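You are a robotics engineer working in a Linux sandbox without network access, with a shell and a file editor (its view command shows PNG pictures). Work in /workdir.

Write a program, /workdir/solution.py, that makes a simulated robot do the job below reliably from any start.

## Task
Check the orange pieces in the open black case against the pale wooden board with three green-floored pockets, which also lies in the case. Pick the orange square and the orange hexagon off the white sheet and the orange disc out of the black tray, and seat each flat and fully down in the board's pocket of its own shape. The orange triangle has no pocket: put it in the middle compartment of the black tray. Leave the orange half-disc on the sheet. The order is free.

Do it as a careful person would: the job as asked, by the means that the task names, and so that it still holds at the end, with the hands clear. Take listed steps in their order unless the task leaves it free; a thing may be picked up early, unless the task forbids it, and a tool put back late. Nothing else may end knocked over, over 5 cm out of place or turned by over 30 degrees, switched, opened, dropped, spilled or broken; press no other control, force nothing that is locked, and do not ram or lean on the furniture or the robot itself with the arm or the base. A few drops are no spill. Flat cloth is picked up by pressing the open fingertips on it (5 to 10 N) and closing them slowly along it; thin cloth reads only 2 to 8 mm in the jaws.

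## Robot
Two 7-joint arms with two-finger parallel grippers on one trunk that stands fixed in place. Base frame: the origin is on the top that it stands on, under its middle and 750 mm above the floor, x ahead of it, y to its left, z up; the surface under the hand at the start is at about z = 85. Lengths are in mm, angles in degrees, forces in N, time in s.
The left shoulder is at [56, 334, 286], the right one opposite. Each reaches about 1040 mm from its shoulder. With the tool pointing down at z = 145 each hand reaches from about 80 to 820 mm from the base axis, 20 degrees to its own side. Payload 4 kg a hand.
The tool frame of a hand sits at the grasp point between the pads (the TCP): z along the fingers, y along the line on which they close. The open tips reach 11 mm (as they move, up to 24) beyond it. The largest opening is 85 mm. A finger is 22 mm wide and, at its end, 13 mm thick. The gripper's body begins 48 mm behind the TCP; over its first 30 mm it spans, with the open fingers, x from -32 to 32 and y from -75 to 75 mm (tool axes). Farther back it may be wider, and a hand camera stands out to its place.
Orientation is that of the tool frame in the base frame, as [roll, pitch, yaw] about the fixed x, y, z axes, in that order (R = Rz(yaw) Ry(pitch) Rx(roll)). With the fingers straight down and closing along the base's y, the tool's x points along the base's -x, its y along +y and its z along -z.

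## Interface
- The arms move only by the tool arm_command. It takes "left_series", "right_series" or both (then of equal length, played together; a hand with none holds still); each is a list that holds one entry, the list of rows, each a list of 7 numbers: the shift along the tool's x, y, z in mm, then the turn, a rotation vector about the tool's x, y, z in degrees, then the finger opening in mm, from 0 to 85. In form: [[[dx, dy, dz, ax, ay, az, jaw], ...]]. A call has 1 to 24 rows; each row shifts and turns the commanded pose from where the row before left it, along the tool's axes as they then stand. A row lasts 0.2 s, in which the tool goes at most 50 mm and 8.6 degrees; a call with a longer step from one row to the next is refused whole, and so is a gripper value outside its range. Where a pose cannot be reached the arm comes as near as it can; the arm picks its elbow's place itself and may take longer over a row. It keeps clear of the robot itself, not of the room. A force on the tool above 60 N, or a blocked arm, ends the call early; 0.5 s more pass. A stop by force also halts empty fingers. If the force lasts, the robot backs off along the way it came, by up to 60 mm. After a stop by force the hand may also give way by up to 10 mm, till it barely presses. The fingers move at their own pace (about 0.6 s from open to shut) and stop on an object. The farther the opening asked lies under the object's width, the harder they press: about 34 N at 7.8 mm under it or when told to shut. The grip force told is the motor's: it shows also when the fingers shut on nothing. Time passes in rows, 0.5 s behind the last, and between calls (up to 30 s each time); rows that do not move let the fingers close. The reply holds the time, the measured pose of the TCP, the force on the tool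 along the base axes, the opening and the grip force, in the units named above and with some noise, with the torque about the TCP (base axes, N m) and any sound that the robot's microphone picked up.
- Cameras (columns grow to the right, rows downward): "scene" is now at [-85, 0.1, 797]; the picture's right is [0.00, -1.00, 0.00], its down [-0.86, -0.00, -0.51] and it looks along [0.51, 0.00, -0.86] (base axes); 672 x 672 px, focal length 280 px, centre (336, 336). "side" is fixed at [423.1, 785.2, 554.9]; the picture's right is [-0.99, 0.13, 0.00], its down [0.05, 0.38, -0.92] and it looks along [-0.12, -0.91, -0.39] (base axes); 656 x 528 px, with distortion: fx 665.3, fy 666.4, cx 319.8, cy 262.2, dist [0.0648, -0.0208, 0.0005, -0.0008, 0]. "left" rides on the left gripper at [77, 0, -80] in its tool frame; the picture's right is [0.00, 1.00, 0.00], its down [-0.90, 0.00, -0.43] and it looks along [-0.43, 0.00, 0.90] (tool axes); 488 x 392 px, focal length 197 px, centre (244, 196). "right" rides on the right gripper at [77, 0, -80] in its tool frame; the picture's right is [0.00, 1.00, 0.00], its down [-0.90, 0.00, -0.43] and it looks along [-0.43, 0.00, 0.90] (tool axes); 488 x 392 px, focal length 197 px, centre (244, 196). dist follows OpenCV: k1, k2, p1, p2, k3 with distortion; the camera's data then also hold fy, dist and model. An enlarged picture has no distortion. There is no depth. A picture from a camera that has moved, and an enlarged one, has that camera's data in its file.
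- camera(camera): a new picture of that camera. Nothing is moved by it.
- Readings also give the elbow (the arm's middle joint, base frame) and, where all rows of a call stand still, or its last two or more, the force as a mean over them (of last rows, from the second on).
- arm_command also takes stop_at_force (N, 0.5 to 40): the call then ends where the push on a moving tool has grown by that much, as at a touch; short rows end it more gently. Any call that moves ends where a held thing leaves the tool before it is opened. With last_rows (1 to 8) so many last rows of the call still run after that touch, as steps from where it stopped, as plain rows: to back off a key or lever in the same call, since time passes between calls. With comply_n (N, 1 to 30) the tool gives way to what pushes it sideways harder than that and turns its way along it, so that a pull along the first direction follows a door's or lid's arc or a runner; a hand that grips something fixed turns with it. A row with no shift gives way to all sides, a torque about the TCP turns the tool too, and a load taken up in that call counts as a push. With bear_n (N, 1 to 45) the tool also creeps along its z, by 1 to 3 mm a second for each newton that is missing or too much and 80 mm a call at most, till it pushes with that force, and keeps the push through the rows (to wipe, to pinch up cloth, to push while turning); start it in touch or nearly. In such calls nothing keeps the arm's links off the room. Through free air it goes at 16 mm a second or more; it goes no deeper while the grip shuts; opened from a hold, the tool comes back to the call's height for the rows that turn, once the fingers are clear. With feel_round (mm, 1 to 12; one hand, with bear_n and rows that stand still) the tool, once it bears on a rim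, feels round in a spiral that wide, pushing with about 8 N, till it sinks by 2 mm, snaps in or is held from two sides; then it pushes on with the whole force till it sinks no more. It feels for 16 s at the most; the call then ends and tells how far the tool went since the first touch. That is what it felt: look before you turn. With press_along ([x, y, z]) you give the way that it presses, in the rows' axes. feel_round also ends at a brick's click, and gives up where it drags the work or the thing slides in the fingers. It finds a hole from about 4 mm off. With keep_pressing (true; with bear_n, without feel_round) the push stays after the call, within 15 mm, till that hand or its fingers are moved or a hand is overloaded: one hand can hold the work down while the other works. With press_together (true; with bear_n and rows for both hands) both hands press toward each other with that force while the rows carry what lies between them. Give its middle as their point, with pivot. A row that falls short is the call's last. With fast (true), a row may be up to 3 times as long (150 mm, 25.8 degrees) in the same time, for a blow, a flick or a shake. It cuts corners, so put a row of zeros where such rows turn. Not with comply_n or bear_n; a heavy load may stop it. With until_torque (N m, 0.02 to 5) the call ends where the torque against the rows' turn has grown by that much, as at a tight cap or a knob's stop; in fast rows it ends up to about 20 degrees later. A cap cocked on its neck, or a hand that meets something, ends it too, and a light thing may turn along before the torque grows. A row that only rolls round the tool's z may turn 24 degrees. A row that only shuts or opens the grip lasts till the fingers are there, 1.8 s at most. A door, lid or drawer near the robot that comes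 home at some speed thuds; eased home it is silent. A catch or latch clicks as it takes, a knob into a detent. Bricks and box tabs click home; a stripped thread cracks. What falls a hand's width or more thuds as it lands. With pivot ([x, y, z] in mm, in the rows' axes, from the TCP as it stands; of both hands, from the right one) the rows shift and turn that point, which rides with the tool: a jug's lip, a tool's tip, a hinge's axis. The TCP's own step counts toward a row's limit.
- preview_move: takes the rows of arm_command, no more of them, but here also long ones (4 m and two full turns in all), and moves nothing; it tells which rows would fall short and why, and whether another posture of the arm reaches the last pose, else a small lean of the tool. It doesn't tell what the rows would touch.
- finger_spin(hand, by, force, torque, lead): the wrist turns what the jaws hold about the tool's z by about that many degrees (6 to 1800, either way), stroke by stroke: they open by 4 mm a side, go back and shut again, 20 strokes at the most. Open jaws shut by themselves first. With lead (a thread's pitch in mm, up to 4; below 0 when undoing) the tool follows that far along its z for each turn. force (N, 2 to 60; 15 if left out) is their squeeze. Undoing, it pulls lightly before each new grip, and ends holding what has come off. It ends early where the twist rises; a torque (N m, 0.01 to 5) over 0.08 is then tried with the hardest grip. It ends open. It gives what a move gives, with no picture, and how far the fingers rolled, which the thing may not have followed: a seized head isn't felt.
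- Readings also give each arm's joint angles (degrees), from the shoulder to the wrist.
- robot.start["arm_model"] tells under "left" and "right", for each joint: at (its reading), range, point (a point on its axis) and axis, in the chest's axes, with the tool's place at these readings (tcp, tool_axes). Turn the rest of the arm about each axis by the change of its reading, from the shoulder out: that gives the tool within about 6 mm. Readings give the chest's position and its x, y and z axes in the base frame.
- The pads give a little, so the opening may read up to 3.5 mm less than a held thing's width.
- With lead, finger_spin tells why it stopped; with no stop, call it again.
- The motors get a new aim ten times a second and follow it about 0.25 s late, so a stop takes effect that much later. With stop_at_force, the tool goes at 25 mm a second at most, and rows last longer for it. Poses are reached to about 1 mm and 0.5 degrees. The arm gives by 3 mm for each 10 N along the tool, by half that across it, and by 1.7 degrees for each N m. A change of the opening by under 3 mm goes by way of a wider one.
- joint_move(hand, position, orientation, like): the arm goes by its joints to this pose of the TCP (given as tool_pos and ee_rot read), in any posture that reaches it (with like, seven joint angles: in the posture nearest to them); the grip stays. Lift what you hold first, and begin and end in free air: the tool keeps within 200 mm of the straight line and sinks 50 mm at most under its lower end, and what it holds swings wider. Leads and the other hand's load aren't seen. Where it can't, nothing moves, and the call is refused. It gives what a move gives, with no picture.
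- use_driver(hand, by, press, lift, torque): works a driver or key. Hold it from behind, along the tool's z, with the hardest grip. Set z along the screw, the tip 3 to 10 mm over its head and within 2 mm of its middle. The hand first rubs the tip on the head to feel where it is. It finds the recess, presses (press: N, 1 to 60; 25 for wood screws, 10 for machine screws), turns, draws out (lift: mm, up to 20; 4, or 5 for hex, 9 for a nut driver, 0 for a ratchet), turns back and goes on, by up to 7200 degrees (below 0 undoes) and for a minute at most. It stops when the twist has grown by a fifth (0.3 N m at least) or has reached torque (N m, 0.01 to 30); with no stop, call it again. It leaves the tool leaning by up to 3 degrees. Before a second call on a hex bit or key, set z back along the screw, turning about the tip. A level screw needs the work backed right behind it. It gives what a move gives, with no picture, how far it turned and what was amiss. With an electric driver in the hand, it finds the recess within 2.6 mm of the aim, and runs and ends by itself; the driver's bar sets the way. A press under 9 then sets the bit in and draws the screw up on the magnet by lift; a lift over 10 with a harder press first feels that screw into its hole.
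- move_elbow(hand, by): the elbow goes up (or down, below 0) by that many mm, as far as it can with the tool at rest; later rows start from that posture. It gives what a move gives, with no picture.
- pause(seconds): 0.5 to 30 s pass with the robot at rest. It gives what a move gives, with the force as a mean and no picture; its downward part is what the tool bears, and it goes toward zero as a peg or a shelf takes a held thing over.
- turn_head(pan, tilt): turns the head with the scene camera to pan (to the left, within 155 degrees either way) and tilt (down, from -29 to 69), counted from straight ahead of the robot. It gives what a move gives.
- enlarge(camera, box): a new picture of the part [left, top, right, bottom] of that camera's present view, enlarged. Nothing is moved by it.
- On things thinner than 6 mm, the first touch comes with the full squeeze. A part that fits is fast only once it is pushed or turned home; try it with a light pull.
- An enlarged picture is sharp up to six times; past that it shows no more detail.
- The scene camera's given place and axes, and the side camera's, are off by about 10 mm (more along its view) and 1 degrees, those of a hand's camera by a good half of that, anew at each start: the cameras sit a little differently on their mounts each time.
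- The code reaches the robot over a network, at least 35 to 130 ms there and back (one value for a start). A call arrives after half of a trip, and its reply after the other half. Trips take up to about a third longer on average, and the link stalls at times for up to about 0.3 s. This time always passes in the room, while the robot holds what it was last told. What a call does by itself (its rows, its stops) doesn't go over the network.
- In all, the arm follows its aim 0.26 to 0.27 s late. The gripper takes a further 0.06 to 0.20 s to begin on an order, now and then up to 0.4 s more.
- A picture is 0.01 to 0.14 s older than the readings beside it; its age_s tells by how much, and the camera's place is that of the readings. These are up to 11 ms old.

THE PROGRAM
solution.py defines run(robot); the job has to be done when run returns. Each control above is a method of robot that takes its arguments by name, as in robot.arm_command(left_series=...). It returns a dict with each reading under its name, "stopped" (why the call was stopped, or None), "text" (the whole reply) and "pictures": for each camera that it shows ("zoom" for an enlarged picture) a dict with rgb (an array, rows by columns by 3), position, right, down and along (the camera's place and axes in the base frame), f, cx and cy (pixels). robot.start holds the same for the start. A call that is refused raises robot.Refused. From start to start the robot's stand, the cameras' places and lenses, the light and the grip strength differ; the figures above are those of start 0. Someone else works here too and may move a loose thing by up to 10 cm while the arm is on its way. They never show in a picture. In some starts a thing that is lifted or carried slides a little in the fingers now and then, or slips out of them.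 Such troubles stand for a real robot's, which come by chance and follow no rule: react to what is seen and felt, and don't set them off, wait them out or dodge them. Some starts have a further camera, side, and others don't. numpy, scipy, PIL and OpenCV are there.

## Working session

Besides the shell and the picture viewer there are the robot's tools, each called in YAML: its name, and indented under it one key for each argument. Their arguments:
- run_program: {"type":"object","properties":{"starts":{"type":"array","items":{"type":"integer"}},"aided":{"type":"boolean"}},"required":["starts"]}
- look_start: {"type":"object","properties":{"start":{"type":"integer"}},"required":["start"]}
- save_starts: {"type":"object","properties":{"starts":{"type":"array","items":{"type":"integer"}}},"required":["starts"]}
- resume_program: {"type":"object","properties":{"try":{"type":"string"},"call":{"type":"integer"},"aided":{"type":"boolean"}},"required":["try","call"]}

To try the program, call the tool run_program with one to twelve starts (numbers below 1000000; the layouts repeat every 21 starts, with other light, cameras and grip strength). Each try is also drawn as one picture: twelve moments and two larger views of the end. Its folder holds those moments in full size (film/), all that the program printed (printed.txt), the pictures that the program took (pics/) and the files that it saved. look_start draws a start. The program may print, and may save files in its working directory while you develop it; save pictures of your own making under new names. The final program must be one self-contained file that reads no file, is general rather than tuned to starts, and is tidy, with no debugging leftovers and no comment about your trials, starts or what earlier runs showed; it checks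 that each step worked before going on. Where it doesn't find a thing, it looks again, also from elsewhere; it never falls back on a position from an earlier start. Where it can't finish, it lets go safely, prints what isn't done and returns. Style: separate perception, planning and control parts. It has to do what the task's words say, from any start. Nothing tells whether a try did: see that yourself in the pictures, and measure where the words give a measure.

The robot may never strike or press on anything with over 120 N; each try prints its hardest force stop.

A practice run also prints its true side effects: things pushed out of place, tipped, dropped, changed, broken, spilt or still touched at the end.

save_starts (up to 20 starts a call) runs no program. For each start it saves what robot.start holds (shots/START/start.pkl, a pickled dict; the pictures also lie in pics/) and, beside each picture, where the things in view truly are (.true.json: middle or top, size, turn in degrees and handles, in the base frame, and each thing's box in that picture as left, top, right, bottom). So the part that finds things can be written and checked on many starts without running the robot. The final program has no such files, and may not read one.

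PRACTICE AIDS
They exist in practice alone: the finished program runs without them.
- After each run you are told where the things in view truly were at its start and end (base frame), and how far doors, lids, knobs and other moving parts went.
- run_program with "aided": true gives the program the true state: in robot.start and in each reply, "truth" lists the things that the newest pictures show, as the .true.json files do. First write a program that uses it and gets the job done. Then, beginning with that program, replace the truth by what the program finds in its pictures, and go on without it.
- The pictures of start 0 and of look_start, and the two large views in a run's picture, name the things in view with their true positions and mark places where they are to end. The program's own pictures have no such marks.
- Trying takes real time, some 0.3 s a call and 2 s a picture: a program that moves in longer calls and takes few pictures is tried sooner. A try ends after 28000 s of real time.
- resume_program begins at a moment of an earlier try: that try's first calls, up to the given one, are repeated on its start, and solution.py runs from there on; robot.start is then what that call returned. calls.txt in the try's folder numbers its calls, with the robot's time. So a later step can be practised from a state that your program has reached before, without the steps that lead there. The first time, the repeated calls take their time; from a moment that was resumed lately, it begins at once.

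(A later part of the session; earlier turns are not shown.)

run_program:
  starts: [0,2]
  aided: true

```text
start 0: the program ran to its end; ended at 823 s after 456 calls; force stops 0; side effects: none; picture: runs/008_start0/film.png
truly, at the start (base frame, mm): triangle piece middle [510.0, 55.0, 91.0], turned -90.0 degrees; sorting tray middle compartment top [618.0, 2.0, 88.0], turned -90.0 degrees; square piece middle [431.0, 25.0, 91.0], turned -123.0 degrees; shape board square pocket top [279.0, 90.0, 91.0], turned -90.0 degrees; disc piece middle [621.0, 69.0, 92.0], turned -90.0 degrees; shape board disc pocket top [279.0, 20.0, 91.0], turned -90.0 degrees; hexagon piece middle [399.0, -60.0, 91.0], turned -90.0 degrees; shape board hexagon pocket top [279.0, -50.0, 91.0], turned -90.0 degrees; light dimmer middle [472.0, -173.0, 377.0], turned to 0.0 degrees (shut 0.0, open 50.0); dimmer knob middle [489.0, -177.0, 377.0], turned to 180.0 degrees (shut 0.0, open 270.0); focus ring middle [450.0, 0.0, 526.0], turned to 0.0 degrees (shut -60.0, open 60.0); black supply lead middle [440.0, 326.0, 111.0]; red supply lead middle [435.0, 327.0, 109.0]; barrel plug middle [424.0, 272.0, 91.0], turned -93.0 degrees; ribbon cable middle [471.0, 336.0, 119.0], turned to 0.0 degrees (shut -70.0, open 70.0); ribbon cable middle [478.0, 280.0, 92.0], turned to 0.0 degrees (shut -70.0, open 70.0)
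truly, at the end (base frame, mm): triangle piece middle [620.0, -3.0, 92.0], turned -59.0 degrees; sorting tray middle compartment top [618.0, 2.0, 88.0], turned -90.0 degrees; square piece middle [279.0, 86.0, 94.0], turned 180.0 degrees; shape board square pocket top [279.0, 87.0, 91.0], turned -90.0 degrees; disc piece middle [279.0, 17.0, 94.0], turned -32.0 degrees; shape board disc pocket top [279.0, 17.0, 91.0], turned -90.0 degrees; hexagon piece middle [277.0, -53.0, 94.0], turned -89.0 degrees; shape board hexagon pocket top [279.0, -53.0, 91.0], turned -90.0 degrees; black sorting tray middle [618.0, 2.0, 101.0], turned -90.0 degrees; semicircle piece middle [487.0, -24.0, 91.0], turned 37.0 degrees; white sheet middle [449.0, 0.0, 87.0], turned -90.0 degrees; case monitor middle [758.0, 76.0, 318.0], turned to -0.0 degrees (shut 0.0, open 24.0); black thumb screw middle [428.0, -149.0, 104.0], turned to -0.0 degrees (shut 0.0, open 180.0); light dimmer middle [472.0, -173.0, 377.0], turned to 0.0 degrees (shut 0.0, open 50.0); dimmer knob middle [489.0, -177.0, 377.0], turned to 180.0 degrees (shut 0.0, open 270.0); ribbon cable middle [478.0, 280.0, 92.0], turned to 0.0 degrees (shut -70.0, open 70.0)
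truly, parts that move: light dimmer turns from 0 (shut) to 50 (open) degrees: 0 at the start, 0 to 0 on the way, 0 at the end; dimmer knob turns from 0 (shut) to 270 (open) degrees: 180 at the start, 180 to 180 on the way, 180 at the end; focus ring turns from -60 (shut) to 60 (open) degrees: 0 at the start, 0 to 0 on the way, 0 at the end; ribbon cable turns from -70 (shut) to 70 (open) degrees: 0 at the start, 0 to 0 on the way, 0 at the end; ribbon cable turns from -70 (shut) to 70 (open) degrees: 0 at the start, 0 to 0 on the way, 0 at the end; ribbon cable turns from -70 (shut) to 70 (open) degrees: -0 at the start, -0 to -0 on the way, -0 at the end; ribbon cable turns from -70 (shut) to 70 (open) degrees: 0 at the start, 0 to 0 on the way, 0 at the end; carrying handle turns from 0 (shut) to 90 (open) degrees: -0 at the start, -0 to -0 on the way, -0 at the end
ap 38.6 38.13 [1.1, -1.0, 0.7] [ 0.2  0.1 -0.1]
   look hexagon [332.4 -54.1 107.6] 68.72 30.42 0.35
Looking again: the hexagon is not where it was expected.
While setting down: the left arm was stopped: stopped in row 1 (left hand): the held thing left the tool; the commanded pose is now the measured one.
board [279.8  16.7  94.6] -0.02 0.91
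sheet [449.8  -0.9  88. ] 0.15 0.89
tray [618.4   0.2 117. ] 0.54
  half-disc [488.  -24.6  92.1] 126.53 3.56 False
  disc [279.6  16.1  96. ] -1.55 1.63 True
  square [279.9  85.1  96. ] -0.4 1.23 True
  hexagon [445.3 168.8  94.1] 36.54 11.14 False
GRASP hexagon 186.54 0 0 10
   look hexagon [445.3 168.9  94.1] 36.62 11.06 0.79
   gap 38.5 38.15 [-0.2, -0.6, 0.9] [ 0.  -0.9 -0. ]
   look hexagon [446.6 169.6 102.7] 34.72 9.89 0.9
   look hexagon [278.2 -54.8 108.1] 62.06 3.3 0.92
board [279.4  17.   94.6] -0.04 0.49
   look hexagon [278.9 -53.6 100.2] 59.81 3.05 0.96
   down True [0.8 0.3 0.3] -1.06
   look hexagon [279.1 -53.6  95.5] 60.93 5.53 0.98
Looking again: the hexagon did not settle in its place.
board [279.5  16.4  94.6] -0.11 0.83
sheet [450.1  -1.   88. ] 0.15 0.89
tray [618.4   0.2 117. ] 0.54
  half-disc [488.1 -24.8  91.9] 125.76 3.17 False
  hexagon [278.3 -54.5  94.8] 0.53 0.77 True
  disc [279.3  15.9  94.9] 2.35 0.69 True
  square [279.6  85.   95.5] -0.38 0.59 True
  triangle [463.9 169.4  89.7] 80.62 2.63 False
GRASP triangle 230.62 0 0 10
   look triangle [463.5 169.1  89.7] 80.94 2.67 0.77
   floor 85.0 85.0 [-0.4  0.3  1.2]
   gap 32.2 32.1 [-0.6, 0.6, 0.3] [-0.6 -0.8 -0.1]
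   look triangle [461.2 167.7 101.5] 85.96 9.26 0.83
   look triangle [620.4   0.9  99.7] 121.72 3.1 0.69
   look triangle [618.4   1.4  93.6] 120.67 1.26 0.96
   down True [-0.1 -0.4 -0.6] -15.95
   look triangle [618.4   1.3  92.9] 121.09 1.19 1.0
Looking again: no clear way for the arm.
Looking again: no clear way for the arm.
Looking again: no clear way for the arm.
Looking again: no clear way for the arm.
Looking again: no clear way for the arm.
Looking again: no clear way for the arm.
Looking again: no clear way for the arm.
Looking again: no clear way for the arm.
Looking again: no clear way for the arm.
Looking again: no clear way for the arm.
Looking again: no clear way for the arm.
Looking again: no clear way for the arm.
Looking again: no clear way for the arm.
Looking again: no clear way for the arm.
Looking again: no clear way for the arm.
Not done: triangle not in place.
cpu 128 time 822.6 calls 456 pics 105

start 2: the program ran to its end; ended at 633 s after 360 calls; force stops 0; side effects: none; picture: runs/008_start2/film.png
truly, at the start (base frame, mm): triangle piece middle [460.0, 55.0, 91.0], turned -90.0 degrees; sorting tray middle compartment top [568.0, 2.0, 88.0], turned -90.0 degrees; square piece middle [381.0, 25.0, 91.0], turned -123.0 degrees; shape board square pocket top [229.0, 90.0, 91.0], turned -90.0 degrees; disc piece middle [571.0, 69.0, 92.0], turned -90.0 degrees; shape board disc pocket top [229.0, 20.0, 91.0], turned -90.0 degrees; hexagon piece middle [349.0, -60.0, 91.0], turned -90.0 degrees; shape board hexagon pocket top [229.0, -50.0, 91.0], turned -90.0 degrees; dimmer knob middle [439.0, -177.0, 377.0], turned to 180.0 degrees (shut 0.0, open 270.0); light dimmer middle [422.0, -173.0, 377.0], turned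 to 0.0 degrees (shut 0.0, open 50.0); focus ring middle [400.0, 0.0, 526.0], turned to 0.0 degrees (shut -60.0, open 60.0); black thumb screw middle [378.0, -149.0, 104.0], turned to -0.0 degrees (shut 0.0, open 180.0); case monitor middle [708.0, 76.0, 318.0], turned to -0.0 degrees (shut 0.0, open 24.0); ribbon cable middle [428.0, 280.0, 92.0], turned to 0.0 degrees (shut -70.0, open 70.0); semicircle piece middle [437.0, -24.0, 91.0], turned 37.0 degrees; ribbon cable middle [421.0, 336.0, 119.0], turned to 0.0 degrees (shut -70.0, open 70.0)
truly, at the end (base frame, mm): triangle piece middle [559.0, -16.0, 92.0], turned -89.0 degrees; sorting tray middle compartment top [568.0, 2.0, 88.0], turned -90.0 degrees; square piece middle [229.0, 95.0, 94.0], turned 180.0 degrees; shape board square pocket top [230.0, 94.0, 91.0], turned -90.0 degrees; disc piece middle [231.0, 26.0, 94.0], turned -31.0 degrees; shape board disc pocket top [230.0, 24.0, 91.0], turned -90.0 degrees; hexagon piece middle [230.0, -46.0, 94.0], turned -149.0 degrees; shape board hexagon pocket top [229.0, -46.0, 91.0], turned -90.0 degrees; black sorting tray middle [568.0, 2.0, 101.0], turned -90.0 degrees; semicircle piece middle [438.0, -24.0, 91.0], turned 37.0 degrees; white sheet middle [400.0, 0.0, 87.0], turned -90.0 degrees; light dimmer middle [422.0, -173.0, 377.0], turned to 0.0 degrees (shut 0.0, open 50.0); case monitor middle [708.0, 76.0, 318.0], turned to -0.0 degrees (shut 0.0, open 24.0); black thumb screw middle [378.0, -149.0, 104.0], turned to -0.0 degrees (shut 0.0, open 180.0); ribbon cable middle [428.0, 280.0, 92.0], turned to 0.0 degrees (shut -70.0, open 70.0); barrel plug middle [374.0, 272.0, 91.0], turned -93.0 degrees
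truly, parts that move: dimmer knob turns from 0 (shut) to 270 (open) degrees: 180 at the start, 180 to 180 on the way, 180 at the end; light dimmer turns from 0 (shut) to 50 (open) degrees: 0 at the start, 0 to 0 on the way, 0 at the end; focus ring turns from -60 (shut) to 60 (open) degrees: 0 at the start, 0 to 0 on the way, 0 at the end; black thumb screw turns from 0 (shut) to 180 (open) degrees: -0 at the start, -0 to -0 on the way, -0 at the end; case monitor turns from 0 (shut) to 24 (open) degrees: -0 at the start, -0 to -0 on the way, -0 at the end; ribbon cable turns from -70 (shut) to 70 (open) degrees: 0 at the start, 0 to 0 on the way, 0 at the end; ribbon cable turns from -70 (shut) to 70 (open) degrees: 0 at the start, 0 to 0 on the way, 0 at the end; ribbon cable turns from -70 (shut) to 70 (open) degrees: -0 at the start, -0 to -0 on the way, -0 at the end
97.5] -0.95 5.14 0.73
   down True [-0.   0.2  4. ] -1.02
   look hexagon [228.4 -45.2  94.8] -0.15 4.14 0.81
Looking again: the hexagon did not settle in its place.
board [228.7  24.5  94.8] -0.12 0.66
sheet [398.6   0.2  88. ] 0.22 0.89
tray [566.4   1.3 117. ] 0.55
  half-disc [436.9 -23.6  91.8] 125.95 2.71 False
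  triangle [460.   60.1  94.1] 91.96 8.08 False
  hexagon [228.7 -46.3  96.3] 1.04 0.69 True
  disc [229.4  25.9  96. ] 0.16 0.97 True
  square [227.8  94.7  96.6] -0.04 0.84 True
GRASP triangle 181.96 -10 0 10
   look triangle [459.3  59.7  94.1] 90.67 7.96 0.5
Looking again: the triangle is not where it was expected.
board [228.8  24.5  94.8] -0.09 0.66
sheet [398.9   0.2  88. ] 0.23 0.9
tray [566.4   1.3 117. ] 0.22
  half-disc [436.9 -23.8  92.1] 126.65 1.83 False
  triangle [460.1  59.9  94.8] 92.16 8.56 False
  hexagon [228.8 -46.   96.8] 1.05 0.73 True
  disc [229.6  25.9  96.2] -2.94 0.52 True
  square [227.9  94.9  96.4] 0.11 1.08 True
GRASP triangle 242.16 -15 0 10
   look triangle [458.8  59.   94.8] 93.41 8.42 0.46
Looking again: the triangle is not where it was expected.
board [228.9  24.5  94.8] -0.11 0.65
sheet [398.7  -0.   88. ] 0.22 0.9
tray [566.4   1.3 117. ] 0.55
  half-disc [436.8 -23.9  92.3] 126.86 1.43 False
  triangle [459.9  59.8  94.4] 91.42 5.9 False
  hexagon [228.8 -46.1  96.6] 0.83 0.54 True
  disc [229.5  25.9  96. ] -3.19 1.06 True
  square [227.9  95.   96.1] 0.05 0.21 True
GRASP triangle 301.42 -10 0 10
   look triangle [458.9  59.4  94.3] 91.8 5.78 0.73
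   floor 88.0 87.91 [1.  0.1 1.4]
   gap 32.0 32.01 [-0.1, 0.0, 2.5] [ 0.9  0.3 -0.6]
   look triangle [458.8  60.9 105.5] 103.17 24.12 0.75
Looking again: the left arm was stopped: stopped in row 13 (left hand): the held thing left the tool; the commanded pose is now the measured one.
Looking again: no clear way for the arm.
Looking again: no clear way for the arm.
Looking again: no clear way for the arm.
Looking again: no clear way for the arm.
Looking again: no clear way for the arm.
Looking again: no clear way for the arm.
Looking again: no clear way for the arm.
Looking again: no clear way for the arm.
Looking again: no clear way for the arm.
Looking again: no clear way for the arm.
Looking again: no clear way for the arm.
Looking again: no clear way for the arm.
Looking again: no clear way for the arm.
Looking again: no clear way for the arm.
Looking again: no clear way for the arm.
Not done: triangle not in place.
cpu 125 time 632.6 calls 360 pics 91
```

```bash
cd /workdir; cat runs/008_start0/printed.txt | head -90; echo ------; head -70 runs/008_start2/printed.txt
```

```text
sheet [448.2  -8.3  88. ] -0.02 0.26
cal [-0.6  1.9  5.2 -0.3  0.4 -0.4  0.1] [279.7  19.3  94.6] 0.04 [1.  1.  1.  0.9 1.  1.  1. ]
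board [279.8  19.3  94.6] 0.04 1.0
sheet [450.4  -0.7  88. ] 0.21 0.91
tray [618.4   0.9 117. ] 0.54
  half-disc [488.5 -24.7  91.7] 126.92 1.27 False
  square [431.9  24.2  91.9] 57.1 1.41 False
  triangle [511.2  59.2  93.2] 90.92 3.98 False
  hexagon [400.4 -60.6  92.6] -0.01 0.58 False
  disc [621.8  67.9  94.1] -2.53 0.04 False
GRASP square 237.1 -20 0 10
   look square [431.8  24.3  92. ] 56.94 1.24 1.0
   floor 88.0 87.94 [-0.6 -0.3  1.7]
   gap 41.2 41.0 [0.2, -0.2, 1.2] [-0.6 -0.5 -0.1]
   look square [432.8  23.4 103.2] 57.18 2.41 1.0
   look square [280.2  90.7 106.8] -0.11 2.25 0.92
board [279.5  19.7  94.6] 0.03 0.76
   look square [279.8  89.1  97.5] -0.17 2.52 0.92
   down True [0.3 0.2 2.2] -1.31
   look square [280.   89.5  96.6] -0.14 1.91 1.0
GRASP hexagon 329.99 -20 0 10
   look hexagon [400.4 -61.1  92.6] 0.18 0.53 1.0
   floor 88.0 88.04 [-0.6  0.2  1.4]
   gap 38.2 38.0 [-0.1, -0.7, -0.6] [-0.7  0.1  0.2]
   look hexagon [399.8 -60.2 104.4] 1.43 4.42 0.81
Looking again: the left arm was stopped: stopped in row 7 (left hand): the held thing left the tool; the commanded pose is now the measured one.
board [279.7  19.3  94.6] 0.05 0.95
sheet [450.  -1.  88.] 0.18 0.83
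tray [618.4   0.9 117. ] 0.54
  half-disc [487.9 -25.   91.7] 126.82 1.73 False
  triangle [511.   59.   93.6] 91.28 5.65 False
  hexagon [621.9  67.1 100.2] 42.41 1.25 False
  disc [621.9  68.   93.6] -1.9 0.88 False
  square [279.8  89.1  95.8] -0.14 0.97 True
GRASP hexagon 252.41 0 1 6
   look hexagon [620.9  64.7 100.2] 41.27 1.3 0.5
Looking again: the hexagon is not where it was expected.
board [279.7  19.2  94.6] 0.03 0.94
sheet [449.9  -0.9  88. ] 0.18 0.83
tray [618.4   0.9 117. ] 0.54
  half-disc [488.  -24.9  91.6] 126.78 1.52 False
  triangle [511.   59.1  93.4] 91.17 5.68 False
  disc [621.9  68.1  93.7] 2.24 0.34 False
  hexagon [331.8 -52.9  96.5] 50.56 10.24 False
  square [279.9  89.2  96.5] -0.12 0.45 True
GRASP disc 270.54 0 2 7
   look disc [621.8  68.   93.6] -12.08 0.08 0.88
   floor 88.57 89.0 [ 0.2 -0.2  0.7]
   gap 40.6 41.08 [0.0, -0.1, -0.2] [ 0.3 -0.7  0.2]
   look disc [620.3  69.2 127.9] -11.21 0.9 0.81
Looking again: the disc is not in the hand.
While getting clear: the left arm was stopped: stopped in row 1 (left hand): the held thing left the tool; the commanded pose is now the measured one.
board [279.8  19.2  94.6] 0.03 0.78
sheet [450.2  -1.2  88. ] 0.16 0.83
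tray [618.4   0.9 117. ] 0.54
  half-disc [488.2 -24.9  92. ] 126.86 1.32 False
  triangle [511.   58.9  93.4] 90.75 3.17 False
  hexagon [331.9 -53.1  96.3] 50.77 10.19 False
  disc [283.5  21.   97.9] -4.13 8.17 False
  square [279.5  89.1  97.3] -0.07 4.05 False
GRASP square 179.93 0 0 10
   look square [279.1  89.1  97.1] -0.21 2.98 0.75
   floor 94.64 94.81 [-0.1  0.5  1.6]
   gap 33.2 41.0 [0.5, 0.4, 3.7] [-0.2  0.5 -1.2]
Looking again: the fingers did not get hold of the square.
board [279.8  16.8  94.6] -0.09 0.72
sheet [450.2  -1.   88. ] 0.17 0.83
tray [618.4   0.9 117. ] 0.54
  half-disc [488.2 -24.8  92. ] 126.85 1.49 False
  triangle [511.1  59.   93.6] 91.0 4.7 False
  hexagon [332.5 -54.3  97.4] 53.73 7.85 False
  disc [282.1  17.9  98.3] 2.33 5.67 False
  square [279.9  84.8  96.3] -0.11 0.69 True
GRASP disc 210.54 0 0 10
   look disc [281.8  17.9  98.2] 19.2 5.47 1.0
   floor 94.64 94.53 [ 0.2 -0.7  1.8]
   gap 40.7 41.08 [1.1, -0.2, 0.3] [ 0.1 -0.7  0.4]
   look disc [283.3  18.3 111.7] 17.85 6.59 0.92
   look disc [279.1  16.8 108. ] 13.79 2.58 0.85
board [279.2  16.8  94.6] -0.05 0.57
   look disc [280.4  16.4  97.5] 22.95 2.2 0.96
   down True [-0.7  0.3  2.6] -0.65
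   look disc [279.6  16.2  95.2] 20.94 0.45 1.0
GRASP triangle 241.0 -10 0 10
   look triangle [511.1  59.   93.6] 91.0 4.7 0.0
Looking again: the triangle is not where it was expected.
board [279.6  16.6  94.6] -0.08 0.92
sheet [450.3  -0.9  88. ] 0.17 0.84
tray [618.4   0.9 117. ] 0.54
  half-disc [488.2 -24.8  91.8] 126.82 1.57 False
------
sheet [404.1  -3.2  88. ] 0.01 0.8
cal [ 4.2 -4.   1.4 -0.2  0.2 -0.2 -0.1] [227.7  20.   94.8] 0.02 [1.  1.  1.  1.  1.  0.9 1. ]
board [227.7  20.2  94.8] 0.0 1.0
sheet [398.4  -0.1  88. ] 0.22 0.89
tray [566.4   1.3 117. ] 0.55
  half-disc [436.5 -24.   92.1] 126.9 1.99 False
  square [380.1  24.9  93. ] 57.32 2.19 False
  triangle [459.4  59.8  94.1] 91.66 5.27 False
  disc [570.1  68.6  94.1] -2.76 0.35 False
  hexagon [348.4 -60.   92.6] 0.14 0.35 False
GRASP square 237.32 -20 0 10
   look square [380.4  25.4  93. ] 57.46 2.19 1.0
   floor 88.0 88.04 [-0.6  0.4  1.6]
   gap 41.5 40.99 [0.6, -1.0, -0.6] [-0.9 -0.  -0.7]
   look square [379.9  25.8 104.2] 57.7 1.06 1.0
   look square [228.   90.2 107.7] -0.82 2.58 0.83
board [227.9  20.   94.8] -0.02 0.76
   look square [227.9  90.6  97.7] -0.04 0.63 0.86
   down True [ 0.1 -0.5  2.3] -1.36
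   look square [226.8  90.9  96.9] 0.1 0.17 0.75
GRASP hexagon 330.14 -20 0 10
   look hexagon [348.5 -59.9  92.5] 0.23 0.13 1.0
   floor 88.0 87.76 [-0.3  0.2  1.5]
   gap 38.1 38.0 [0.9, 0.2, 0.3] [-0.2  0.4 -0.9]
   look hexagon [348.6 -59.5 102.2] -1.95 33.27 0.58
   look hexagon [232.6 -50.1 117.7] -58.9 26.63 0.54
Looking again: the hexagon is not where it was expected.
board [227.6  20.1  94.8] 0.07 0.86
sheet [398.9   0.2  88. ] 0.21 0.89
tray [566.4   2.  117. ] 0.55
  half-disc [437.  -23.8  92. ] 126.82 1.61 False
  hexagon [569.9  68.1  99.4] 41.07 0.65 False
  triangle [460.1  59.9  94.4] 91.73 7.53 False
  disc [570.1  68.8  94.1] 0.44 0.24 False
  square [227.1  90.5  96.3] 0.11 0.45 True
GRASP hexagon 251.07 0 1 6
   look hexagon [568.9  66.2  99.4] 38.95 0.75 0.44
Looking again: the hexagon is not where it was expected.
board [227.5  20.   94.8] 0.05 0.86
sheet [398.8   0.3  88. ] 0.22 0.89
tray [566.4   2.  117. ] 0.22
  half-disc [436.9 -23.7  92.1] 126.83 1.59 False
  disc [569.9  69.   94.1] -1.89 0.99 False
  hexagon [569.6  68.1  99.3] 47.63 0.88 False
  triangle [458.9  60.1  92.3] 89.99 1.23 False
  square [227.1  90.4  96.2] 0.17 0.9 True
GRASP disc 270.22 0 2 10
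   look disc [570.   68.5  94. ] -13.11 0.76 0.83
   floor 88.87 89.05 [ 0.5 -0.2  1.5]
   gap 41.0 41.06 [0.6, -0.3, 0.6] [ 0.5 -0.  -0.3]
   look disc [567.1  68.6 128.9] -6.45 0.83 0.81
Looking again: the left arm was stopped: stopped in row 12 (left hand): the held thing left the tool; the commanded pose is now the measured one.
board [228.6  24.3  94.8] -0.14 0.69
sheet [398.6   0.3  88. ] 0.21 0.89
tray [566.4   1.3 117. ] 0.55
  half-disc [436.9 -23.7  91.6] 125.92 2.87 False
  hexagon [358.5  38.7  92. ] -0.22 1.55 False
  triangle [459.9  60.   94. ] 91.73 7.86 False
  disc [229.3  25.9  95.7] -1.06 1.68 True
  square [227.7  95.   96. ] -0.39 2.15 True
GRASP triangle 241.73 -10 0 10
   look triangle [458.8  59.7  94.1] 89.48 7.72 0.44
Looking again: the triangle is not where it was expected.
board [228.8  24.7  94.8] -0.16 0.69
sheet [398.8   0.2  88. ] 0.2 0.9
tray [566.4   1.3 117. ] 0.55
  half-disc [436.9 -23.8  92.2] 126.78 1.7 False
  hexagon [358.7  38.8  92. ] -0.37 1.88 False
  triangle [459.9  60.   94.3] 91.74 6.27 False
  disc [229.5  26.1  95.4] -2.16 1.83 True
```

View /workdir/runs/008_start0/film.png

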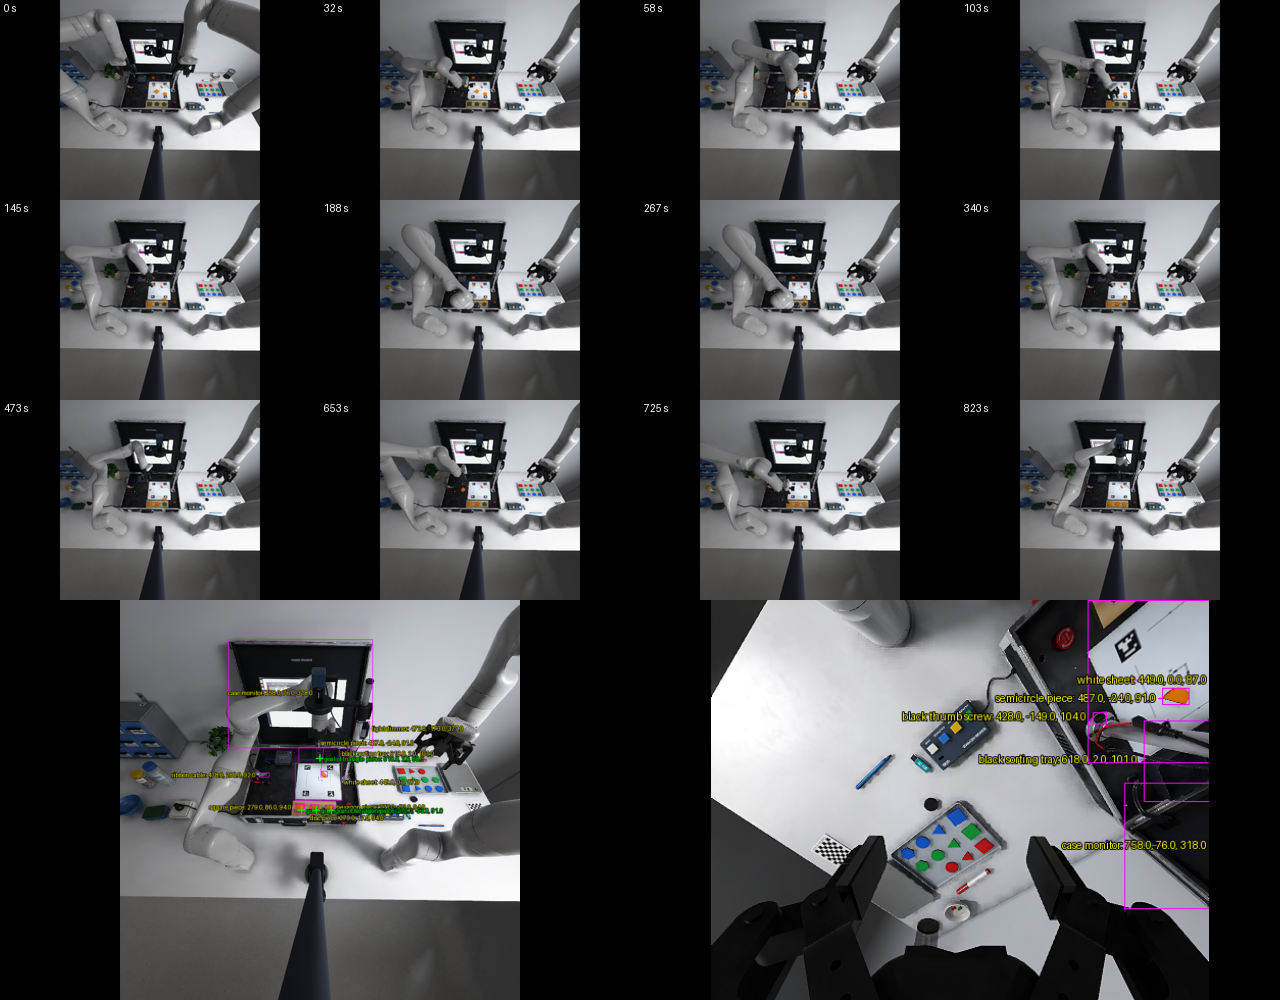

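```bash
cd /workdir; cat > dev/lg.py <<'E'
import pickle,sys,numpy as np
d=pickle.load(open(sys.argv[1]+'/out.pkl','rb')); a,b=int(sys.argv[2]),int(sys.argv[3])
pi={p['n']:i for i,p in enumerate(d['pics'])}
for n,l in enumerate(d['log'],1):
    if a<=n<=b:
        tag='/'.join(l['tag'].split('/')[1:])[-42:]
        if 'left_tool_pos' in l:
            rows=len(l['kw'].get('left_series',[[]])[0])
            print(n,l['call'][:4],tag,rows,l['time'],l['left_tool_pos'],l['left_ee_rot'],'gap',l['left_finger_gap'],l['left_gripper_force'],l['left_force'],(l['stopped'] or '')[:50])
        else: print(n,'PIC',pi.get(n),tag)
E
python3 dev/lg.py runs/008_start0 36 130; cat dev/mont.py
```

```text
36 PIC 11 survey/pictures_of
37 arm_ survey/pictures_of/travel/follow 10 67.6 [618.4, 46.6, 230.2] [179.8, -19.8, -89.9] gap 85.2 0.1 [0.3, 0.1, -0.6] 
38 PIC 12 survey/pictures_of
39 arm_ pick/travel/follow 12 75.8 [432.6, 23.3, 123.8] [-179.8, -19.9, -122.9] gap 85.2 0.0 [-0.5, -0.3, 0.3] 
40 arm_ pick/grip 1 77.0 [432.6, 23.4, 123.9] [-179.8, -19.9, -122.9] gap 51.1 0.0 [-0.1, 0.1, -0.2] 
41 PIC 13 pick/look_at
42 arm_ pick/settle/follow 5 78.8 [432.7, 25.2, 117.3] [-179.8, -19.9, -122.9] gap 51.1 0.1 [0.5, 0.6, 0.6] 
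43 arm_ pick/touch_down/shift 6 80.9 [433.0, 25.6, 111.1] [-179.8, -19.9, -122.9] gap 51.1 0.4 [0.4, 0.4, 0.5] stopped in row 6 (left hand): the force on the too
44 arm_ pick/shift 1 81.7 [433.0, 25.8, 113.3] [-179.8, -19.8, -122.9] gap 51.1 0.2 [-0.5, -0.2, 0.3] 
45 arm_ pick/grip 1 83.7 [433.0, 25.8, 113.6] [-179.8, -19.9, -122.9] gap 41.2 33.0 [0.2, -0.2, 1.2] 
46 arm_ pick/rise/follow 5 85.3 [433.4, 25.7, 125.8] [179.7, -20.2, -122.7] gap 41.2 33.3 [0.1, 0.3, 0.0] 
47 PIC 14 pick/look_at_load/look_at
48 arm_ put/bring_over/travel/follow 15 89.3 [282.7, 90.7, 128.9] [179.6, -22.4, 179.9] gap 41.2 32.5 [-1.0, 0.0, -0.9] 
49 move put/bring_over/swing_elbow_out/raise_elbow 0 90.5 [282.7, 91.3, 128.9] [-179.8, -22.4, 179.7] gap 41.2 34.0 [0.6, -0.4, 0.3] 
50 PIC 15 put/bring_over/look_at_load/look_at
51 PIC 16 put
52 arm_ put/settle/follow 4 92.3 [282.7, 89.9, 126.0] [179.7, -24.7, 179.9] gap 41.2 33.4 [0.0, 0.2, 0.2] 
53 arm_ put/touch_down/shift 9 94.2 [282.6, 89.8, 119.6] [179.8, -24.7, 179.9] gap 41.2 33.3 [-0.1, -0.4, 0.8] stopped in row 7 (left hand): the force on the too
54 PIC 17 put/look_at_load/look_at
55 arm_ put/let_go/grip 1 95.6 [282.6, 89.8, 119.5] [179.8, -24.7, 179.9] gap 49.4 0.0 [-0.5, -0.1, 0.3] 
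56 arm_ put/let_go/rise/follow 5 97.3 [282.4, 89.7, 133.0] [179.8, -24.7, 179.9] gap 49.4 0.1 [-0.6, -0.5, -0.6] 
57 PIC 18 put/look_at
58 arm_ pick/travel/follow 14 102.6 [321.9, 39.7, 131.9] [179.9, -23.2, -130.1] gap 49.4 0.1 [-0.2, -0.1, -1.0] 
59 move pick/travel/swing_elbow_out/raise_elbow 0 103.7 [321.7, 39.7, 132.0] [-180.0, -23.3, -130.1] gap 49.4 0.2 [-0.4, 0.3, 0.0] 
60 arm_ pick/travel/follow 14 107.2 [360.2, -10.2, 128.9] [179.9, -21.9, -80.0] gap 49.4 0.1 [0.1, -0.3, -0.9] 
61 move pick/travel/swing_elbow_out/raise_elbow 0 108.9 [360.2, -10.3, 128.9] [179.9, -21.9, -80.1] gap 49.4 0.1 [0.2, 0.9, 0.7] 
62 arm_ pick/travel/follow 14 112.4 [399.5, -59.1, 127.7] [-179.9, -20.0, -29.9] gap 49.4 0.1 [-0.1, -0.2, -0.8] 
63 move pick/swing_elbow_out/raise_elbow 0 113.8 [399.4, -59.1, 127.7] [-179.9, -20.0, -29.9] gap 49.4 0.1 [0.1, 0.2, -0.7] 
64 arm_ pick/grip 1 115.2 [399.4, -59.1, 127.7] [-179.8, -20.0, -29.9] gap 48.5 0.1 [0.4, -0.2, -0.9] 
65 PIC 19 pick/look_at
66 arm_ pick/settle/follow 5 117.0 [399.7, -60.4, 116.1] [-179.8, -20.0, -29.9] gap 48.5 0.0 [0.8, 0.0, -0.8] 
67 arm_ pick/touch_down/shift 6 118.8 [399.9, -60.6, 111.7] [-179.9, -20.0, -29.9] gap 48.5 0.1 [-0.1, 0.1, 0.2] stopped in row 6 (left hand): the force on the too
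68 arm_ pick/shift 1 119.6 [399.9, -60.6, 113.8] [-179.8, -20.0, -29.9] gap 48.5 0.1 [-0.3, 0.4, -0.7] 
69 arm_ pick/grip 1 121.4 [399.9, -60.6, 113.7] [-179.8, -20.0, -29.9] gap 38.2 33.2 [-0.1, -0.7, -0.6] 
70 arm_ pick/rise/follow 5 123.0 [399.9, -60.7, 126.1] [-179.8, -20.0, -29.9] gap 38.2 33.1 [-0.9, -0.6, 0.5] 
71 PIC 20 pick/look_at_load/look_at
72 arm_ put/bring_over/travel/follow 8 125.3 [314.1, -52.7, 128.7] [179.7, -18.9, -30.8] gap 30.1 0.0 [0.7, 0.0, -0.5] stopped in row 7 (left hand): the held thing left 
73 arm_ recover/rise/follow 5 126.9 [314.5, -52.9, 137.4] [-179.8, -18.7, -30.9] gap 30.1 0.1 [-0.2, 0.2, -0.5] 
74 arm_ survey/grip 1 128.3 [314.5, -52.8, 137.3] [-179.8, -18.7, -30.9] gap 85.5 0.1 [-1.2, -0.6, 0.1] 
75 arm_ survey/pictures_of/travel/follow 15 132.2 [279.4, 87.9, 206.7] [-179.8, -20.3, -90.2] gap 85.5 0.1 [0.0, 0.0, 0.8] 
76 PIC 21 survey/pictures_of
77 move ures_of/travel/swing_elbow_out/raise_elbow 0 134.3 [278.9, 87.1, 206.9] [-179.7, -20.2, -90.3] gap 85.5 0.0 [0.4, -0.5, 0.4] 
78 arm_ survey/pictures_of/travel/follow 8 136.6 [279.7, 45.1, 224.9] [-179.8, 0.0, -89.8] gap 85.5 0.0 [-0.2, -0.1, 0.4] 
79 PIC 22 survey/pictures_of
80 move ures_of/travel/swing_elbow_out/raise_elbow 0 138.5 [279.7, 45.2, 224.8] [-179.9, -0.1, -89.8] gap 85.5 0.1 [0.2, 0.4, 0.9] 
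81 arm_ survey/pictures_of/travel/follow 11 141.3 [450.6, 138.0, 200.9] [179.9, -19.9, -90.1] gap 85.5 0.1 [0.0, -0.3, 0.9] 
82 move ures_of/travel/swing_elbow_out/raise_elbow 0 143.0 [450.5, 138.0, 201.8] [180.0, -19.9, -90.1] gap 85.5 0.0 [-0.2, 0.7, -0.6] 
83 arm_ survey/pictures_of/travel/follow 6 144.9 [450.8, 66.7, 201.5] [179.8, -19.8, -89.6] gap 85.5 0.0 [-0.1, 0.3, -0.1] 
84 PIC 23 survey/pictures_of
85 arm_ survey/pictures_of/travel/follow 10 148.2 [618.1, 68.8, 230.7] [-180.0, -20.0, -89.9] gap 85.5 0.0 [0.7, 0.7, 0.5] 
86 PIC 24 survey/pictures_of
87 arm_ _missing/inspect/pictures_of/travel/follow 10 154.6 [454.4, 34.3, 197.4] [179.9, -20.1, -89.8] gap 85.5 0.1 [0.8, 0.5, -1.2] 
88 arm_ _missing/inspect/pictures_of/travel/follow 10 157.3 [289.7, 0.7, 163.6] [-179.9, -20.0, -90.4] gap 85.5 0.0 [1.1, 0.3, 0.5] 
89 PIC 25 urvey/look_for_missing/inspect/pictures_of
90 move ures_of/travel/swing_elbow_out/raise_elbow 0 159.4 [289.9, 0.7, 163.5] [180.0, -20.0, -90.4] gap 85.5 0.0 [-0.5, -0.1, -1.0] 
91 arm_ _missing/inspect/pictures_of/travel/follow 7 161.4 [370.1, 10.7, 154.3] [180.0, -29.8, -89.7] gap 85.5 0.0 [-0.3, 0.0, -0.1] 
92 PIC 26 urvey/look_for_missing/inspect/pictures_of
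93 move ures_of/travel/swing_elbow_out/raise_elbow 0 167.7 [370.0, 10.8, 154.4] [-179.9, -29.9, -89.8] gap 85.5 0.1 [0.3, -0.3, -0.2] 
94 arm_ _missing/inspect/pictures_of/travel/follow 13 171.0 [291.4, 155.9, 163.7] [-179.9, -20.4, -135.2] gap 85.5 0.1 [0.2, -0.5, -0.6] 
95 PIC 27 urvey/look_for_missing/inspect/pictures_of
96 move ures_of/travel/swing_elbow_out/raise_elbow 0 173.2 [291.5, 155.8, 163.7] [180.0, -20.1, -135.3] gap 85.5 0.0 [1.1, 0.1, -0.3] 
97 arm_ _missing/inspect/pictures_of/travel/follow 10 175.9 [360.3, 158.0, 164.2] [-179.8, -20.1, -104.1] gap 85.5 0.0 [0.4, 0.5, -0.7] 
98 move ures_of/travel/swing_elbow_out/raise_elbow 0 177.0 [360.1, 157.8, 163.8] [-179.8, -20.2, -104.1] gap 85.5 0.2 [-0.5, -0.6, -0.1] 
99 arm_ _missing/inspect/pictures_of/travel/follow 10 179.7 [429.7, 159.1, 164.5] [179.8, -20.0, -72.6] gap 85.5 0.0 [-0.4, -0.3, 1.0] 
100 move ures_of/travel/swing_elbow_out/raise_elbow 0 181.1 [429.4, 159.0, 164.4] [179.7, -20.1, -72.7] gap 85.5 0.1 [-0.4, 0.0, -1.1] 
101 arm_ _missing/inspect/pictures_of/travel/follow 10 183.7 [327.2, 108.7, 163.5] [-179.8, -20.4, -41.0] gap 85.5 0.1 [-0.4, -0.4, 0.1] 
102 move ures_of/travel/swing_elbow_out/raise_elbow 0 185.4 [326.9, 108.6, 163.7] [-179.9, -20.4, -41.0] gap 85.5 0.1 [-0.6, -0.1, 0.6] 
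103 arm_ _missing/inspect/pictures_of/travel/follow 10 188.1 [222.8, 60.8, 164.5] [179.8, -19.8, -10.0] gap 85.5 0.0 [-0.5, 0.2, -0.6] 
104 PIC 28 urvey/look_for_missing/inspect/pictures_of
105 move ures_of/travel/swing_elbow_out/raise_elbow 0 190.9 [222.6, 60.6, 164.2] [179.8, -19.8, -10.0] gap 85.5 0.0 [-0.2, -0.2, 0.2] 
106 arm_ _missing/inspect/pictures_of/travel/follow 13 194.1 [430.4, 159.1, 166.1] [-179.7, -19.8, -10.2] gap 85.5 0.0 [-0.2, 0.0, -0.2] 
107 arm_ _missing/inspect/pictures_of/travel/follow 12 197.2 [429.0, 158.9, 164.5] [-179.9, -0.3, -44.9] gap 85.5 0.1 [0.0, 0.7, 0.1] 
108 move ures_of/travel/swing_elbow_out/raise_elbow 0 198.4 [430.0, 159.4, 165.0] [-179.9, -0.3, -44.9] gap 85.5 0.1 [-0.8, -1.3, 0.7] 
109 arm_ _missing/inspect/pictures_of/travel/follow 9 200.9 [291.8, 135.9, 178.2] [179.9, 0.1, -44.9] gap 85.5 0.1 [-0.1, -0.2, 0.3] 
110 PIC 29 urvey/look_for_missing/inspect/pictures_of
111 arm_ pick/travel/follow 9 207.5 [429.9, 159.4, 148.9] [179.8, 0.1, -44.8] gap 85.5 0.0 [-0.5, -0.7, -0.9] 
112 arm_ pick/travel/follow 10 210.2 [428.9, 158.8, 150.5] [-179.8, 0.0, -76.4] gap 85.5 0.0 [0.6, -0.3, 0.0] 
113 arm_ pick/travel/follow 10 212.8 [429.5, 158.2, 148.6] [-180.0, 0.0, -107.4] gap 85.5 0.0 [-0.9, 0.1, 1.3] 
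114 move pick/travel/swing_elbow_out/raise_elbow 0 214.0 [429.6, 158.4, 148.8] [-180.0, 0.1, -107.4] gap 85.5 0.1 [0.6, -0.1, -0.7] 
115 arm_ pick/travel/follow 12 217.2 [620.5, 67.0, 150.0] [-179.9, 0.1, -107.9] gap 85.5 0.0 [0.5, 0.4, -0.1] 
116 arm_ pick/grip 1 218.4 [620.6, 67.0, 149.9] [-179.9, 0.1, -107.9] gap 44.3 0.1 [-0.1, -0.2, 0.0] 
117 PIC 30 pick/look_at
118 arm_ recover/rise/follow 4 220.0 [620.5, 67.2, 154.1] [179.7, 0.0, -107.9] gap 44.3 0.1 [0.2, -0.1, -0.3] 
119 arm_ survey/grip 1 221.2 [620.5, 67.2, 154.0] [179.7, 0.0, -107.9] gap 85.4 0.1 [0.1, -0.4, 0.2] 
120 arm_ survey/pictures_of/travel/follow 12 225.2 [429.7, 157.7, 153.7] [-180.0, -10.1, -98.8] gap 85.4 0.0 [-1.0, 0.1, 0.0] 
121 arm_ survey/pictures_of/travel/follow 10 227.9 [278.6, 88.6, 207.6] [-179.7, -20.1, -90.2] gap 85.4 0.0 [0.1, 0.3, 0.3] 
122 PIC 31 survey/pictures_of
123 arm_ survey/pictures_of/travel/follow 8 230.4 [280.1, 42.9, 224.3] [179.9, 0.1, -90.0] gap 85.4 0.0 [0.4, -0.1, 0.4] 
124 PIC 32 survey/pictures_of
125 move ures_of/travel/swing_elbow_out/raise_elbow 0 232.3 [280.2, 43.4, 224.2] [179.9, 0.1, -90.0] gap 85.4 0.1 [-0.3, -0.7, 0.4] 
126 arm_ survey/pictures_of/travel/follow 11 235.2 [450.0, 136.5, 201.3] [179.8, -19.8, -90.0] gap 85.4 0.1 [-0.4, -0.6, -0.5] 
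127 move ures_of/travel/swing_elbow_out/raise_elbow 0 236.8 [449.8, 136.4, 202.1] [179.9, -20.0, -90.0] gap 85.4 0.1 [0.4, -0.8, -0.2] 
128 arm_ survey/pictures_of/travel/follow 6 238.6 [450.3, 67.7, 201.2] [179.9, -20.0, -90.0] gap 85.4 0.1 [0.1, 0.0, 0.2] 
129 PIC 33 survey/pictures_of
130 arm_ survey/pictures_of/travel/follow 10 241.7 [618.1, 68.9, 231.0] [179.8, -20.0, -90.0] gap 85.4 0.0 [0.5, 0.2, 0.1] 
import pickle,sys,numpy as np,cv2
o=pickle.load(open(sys.argv[1]+'/out.pkl','rb'))
idx=eval(sys.argv[2]) if len(sys.argv)>2 else range(len(o['pics']))
nc=int(sys.argv[3]) if len(sys.argv)>3 else 4
ims=[(i,o['pics'][i]) for i in idx]
W=max(p['rgb'].shape[1] for i,p in ims);H=max(p['rgb'].shape[0] for i,p in ims)
M=np.zeros((H*((len(ims)+nc-1)//nc),W*nc,3),np.uint8)
for k,(i,p) in enumerate(ims):
    m=np.ascontiguousarray(p['rgb']).copy(); cv2.putText(m,f"{i} {p.get('tag','')}",(4,16),0,.5,(255,0,255),1)
    M[k//nc*H:k//nc*H+m.shape[0],k%nc*W:k%nc*W+m.shape[1]]=m
cv2.imwrite('/workdir/m1.png',M[...,::-1])
```

```bash
cd /workdir; python3 dev/mont.py runs/008_start0 "[13,14,15,17,18,19,20,25,26]" 3; cp m1.png m2.png;  python3 dev/mont.py runs/008_start2 "range(13,25)" 3
```

```text
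(no output)
```

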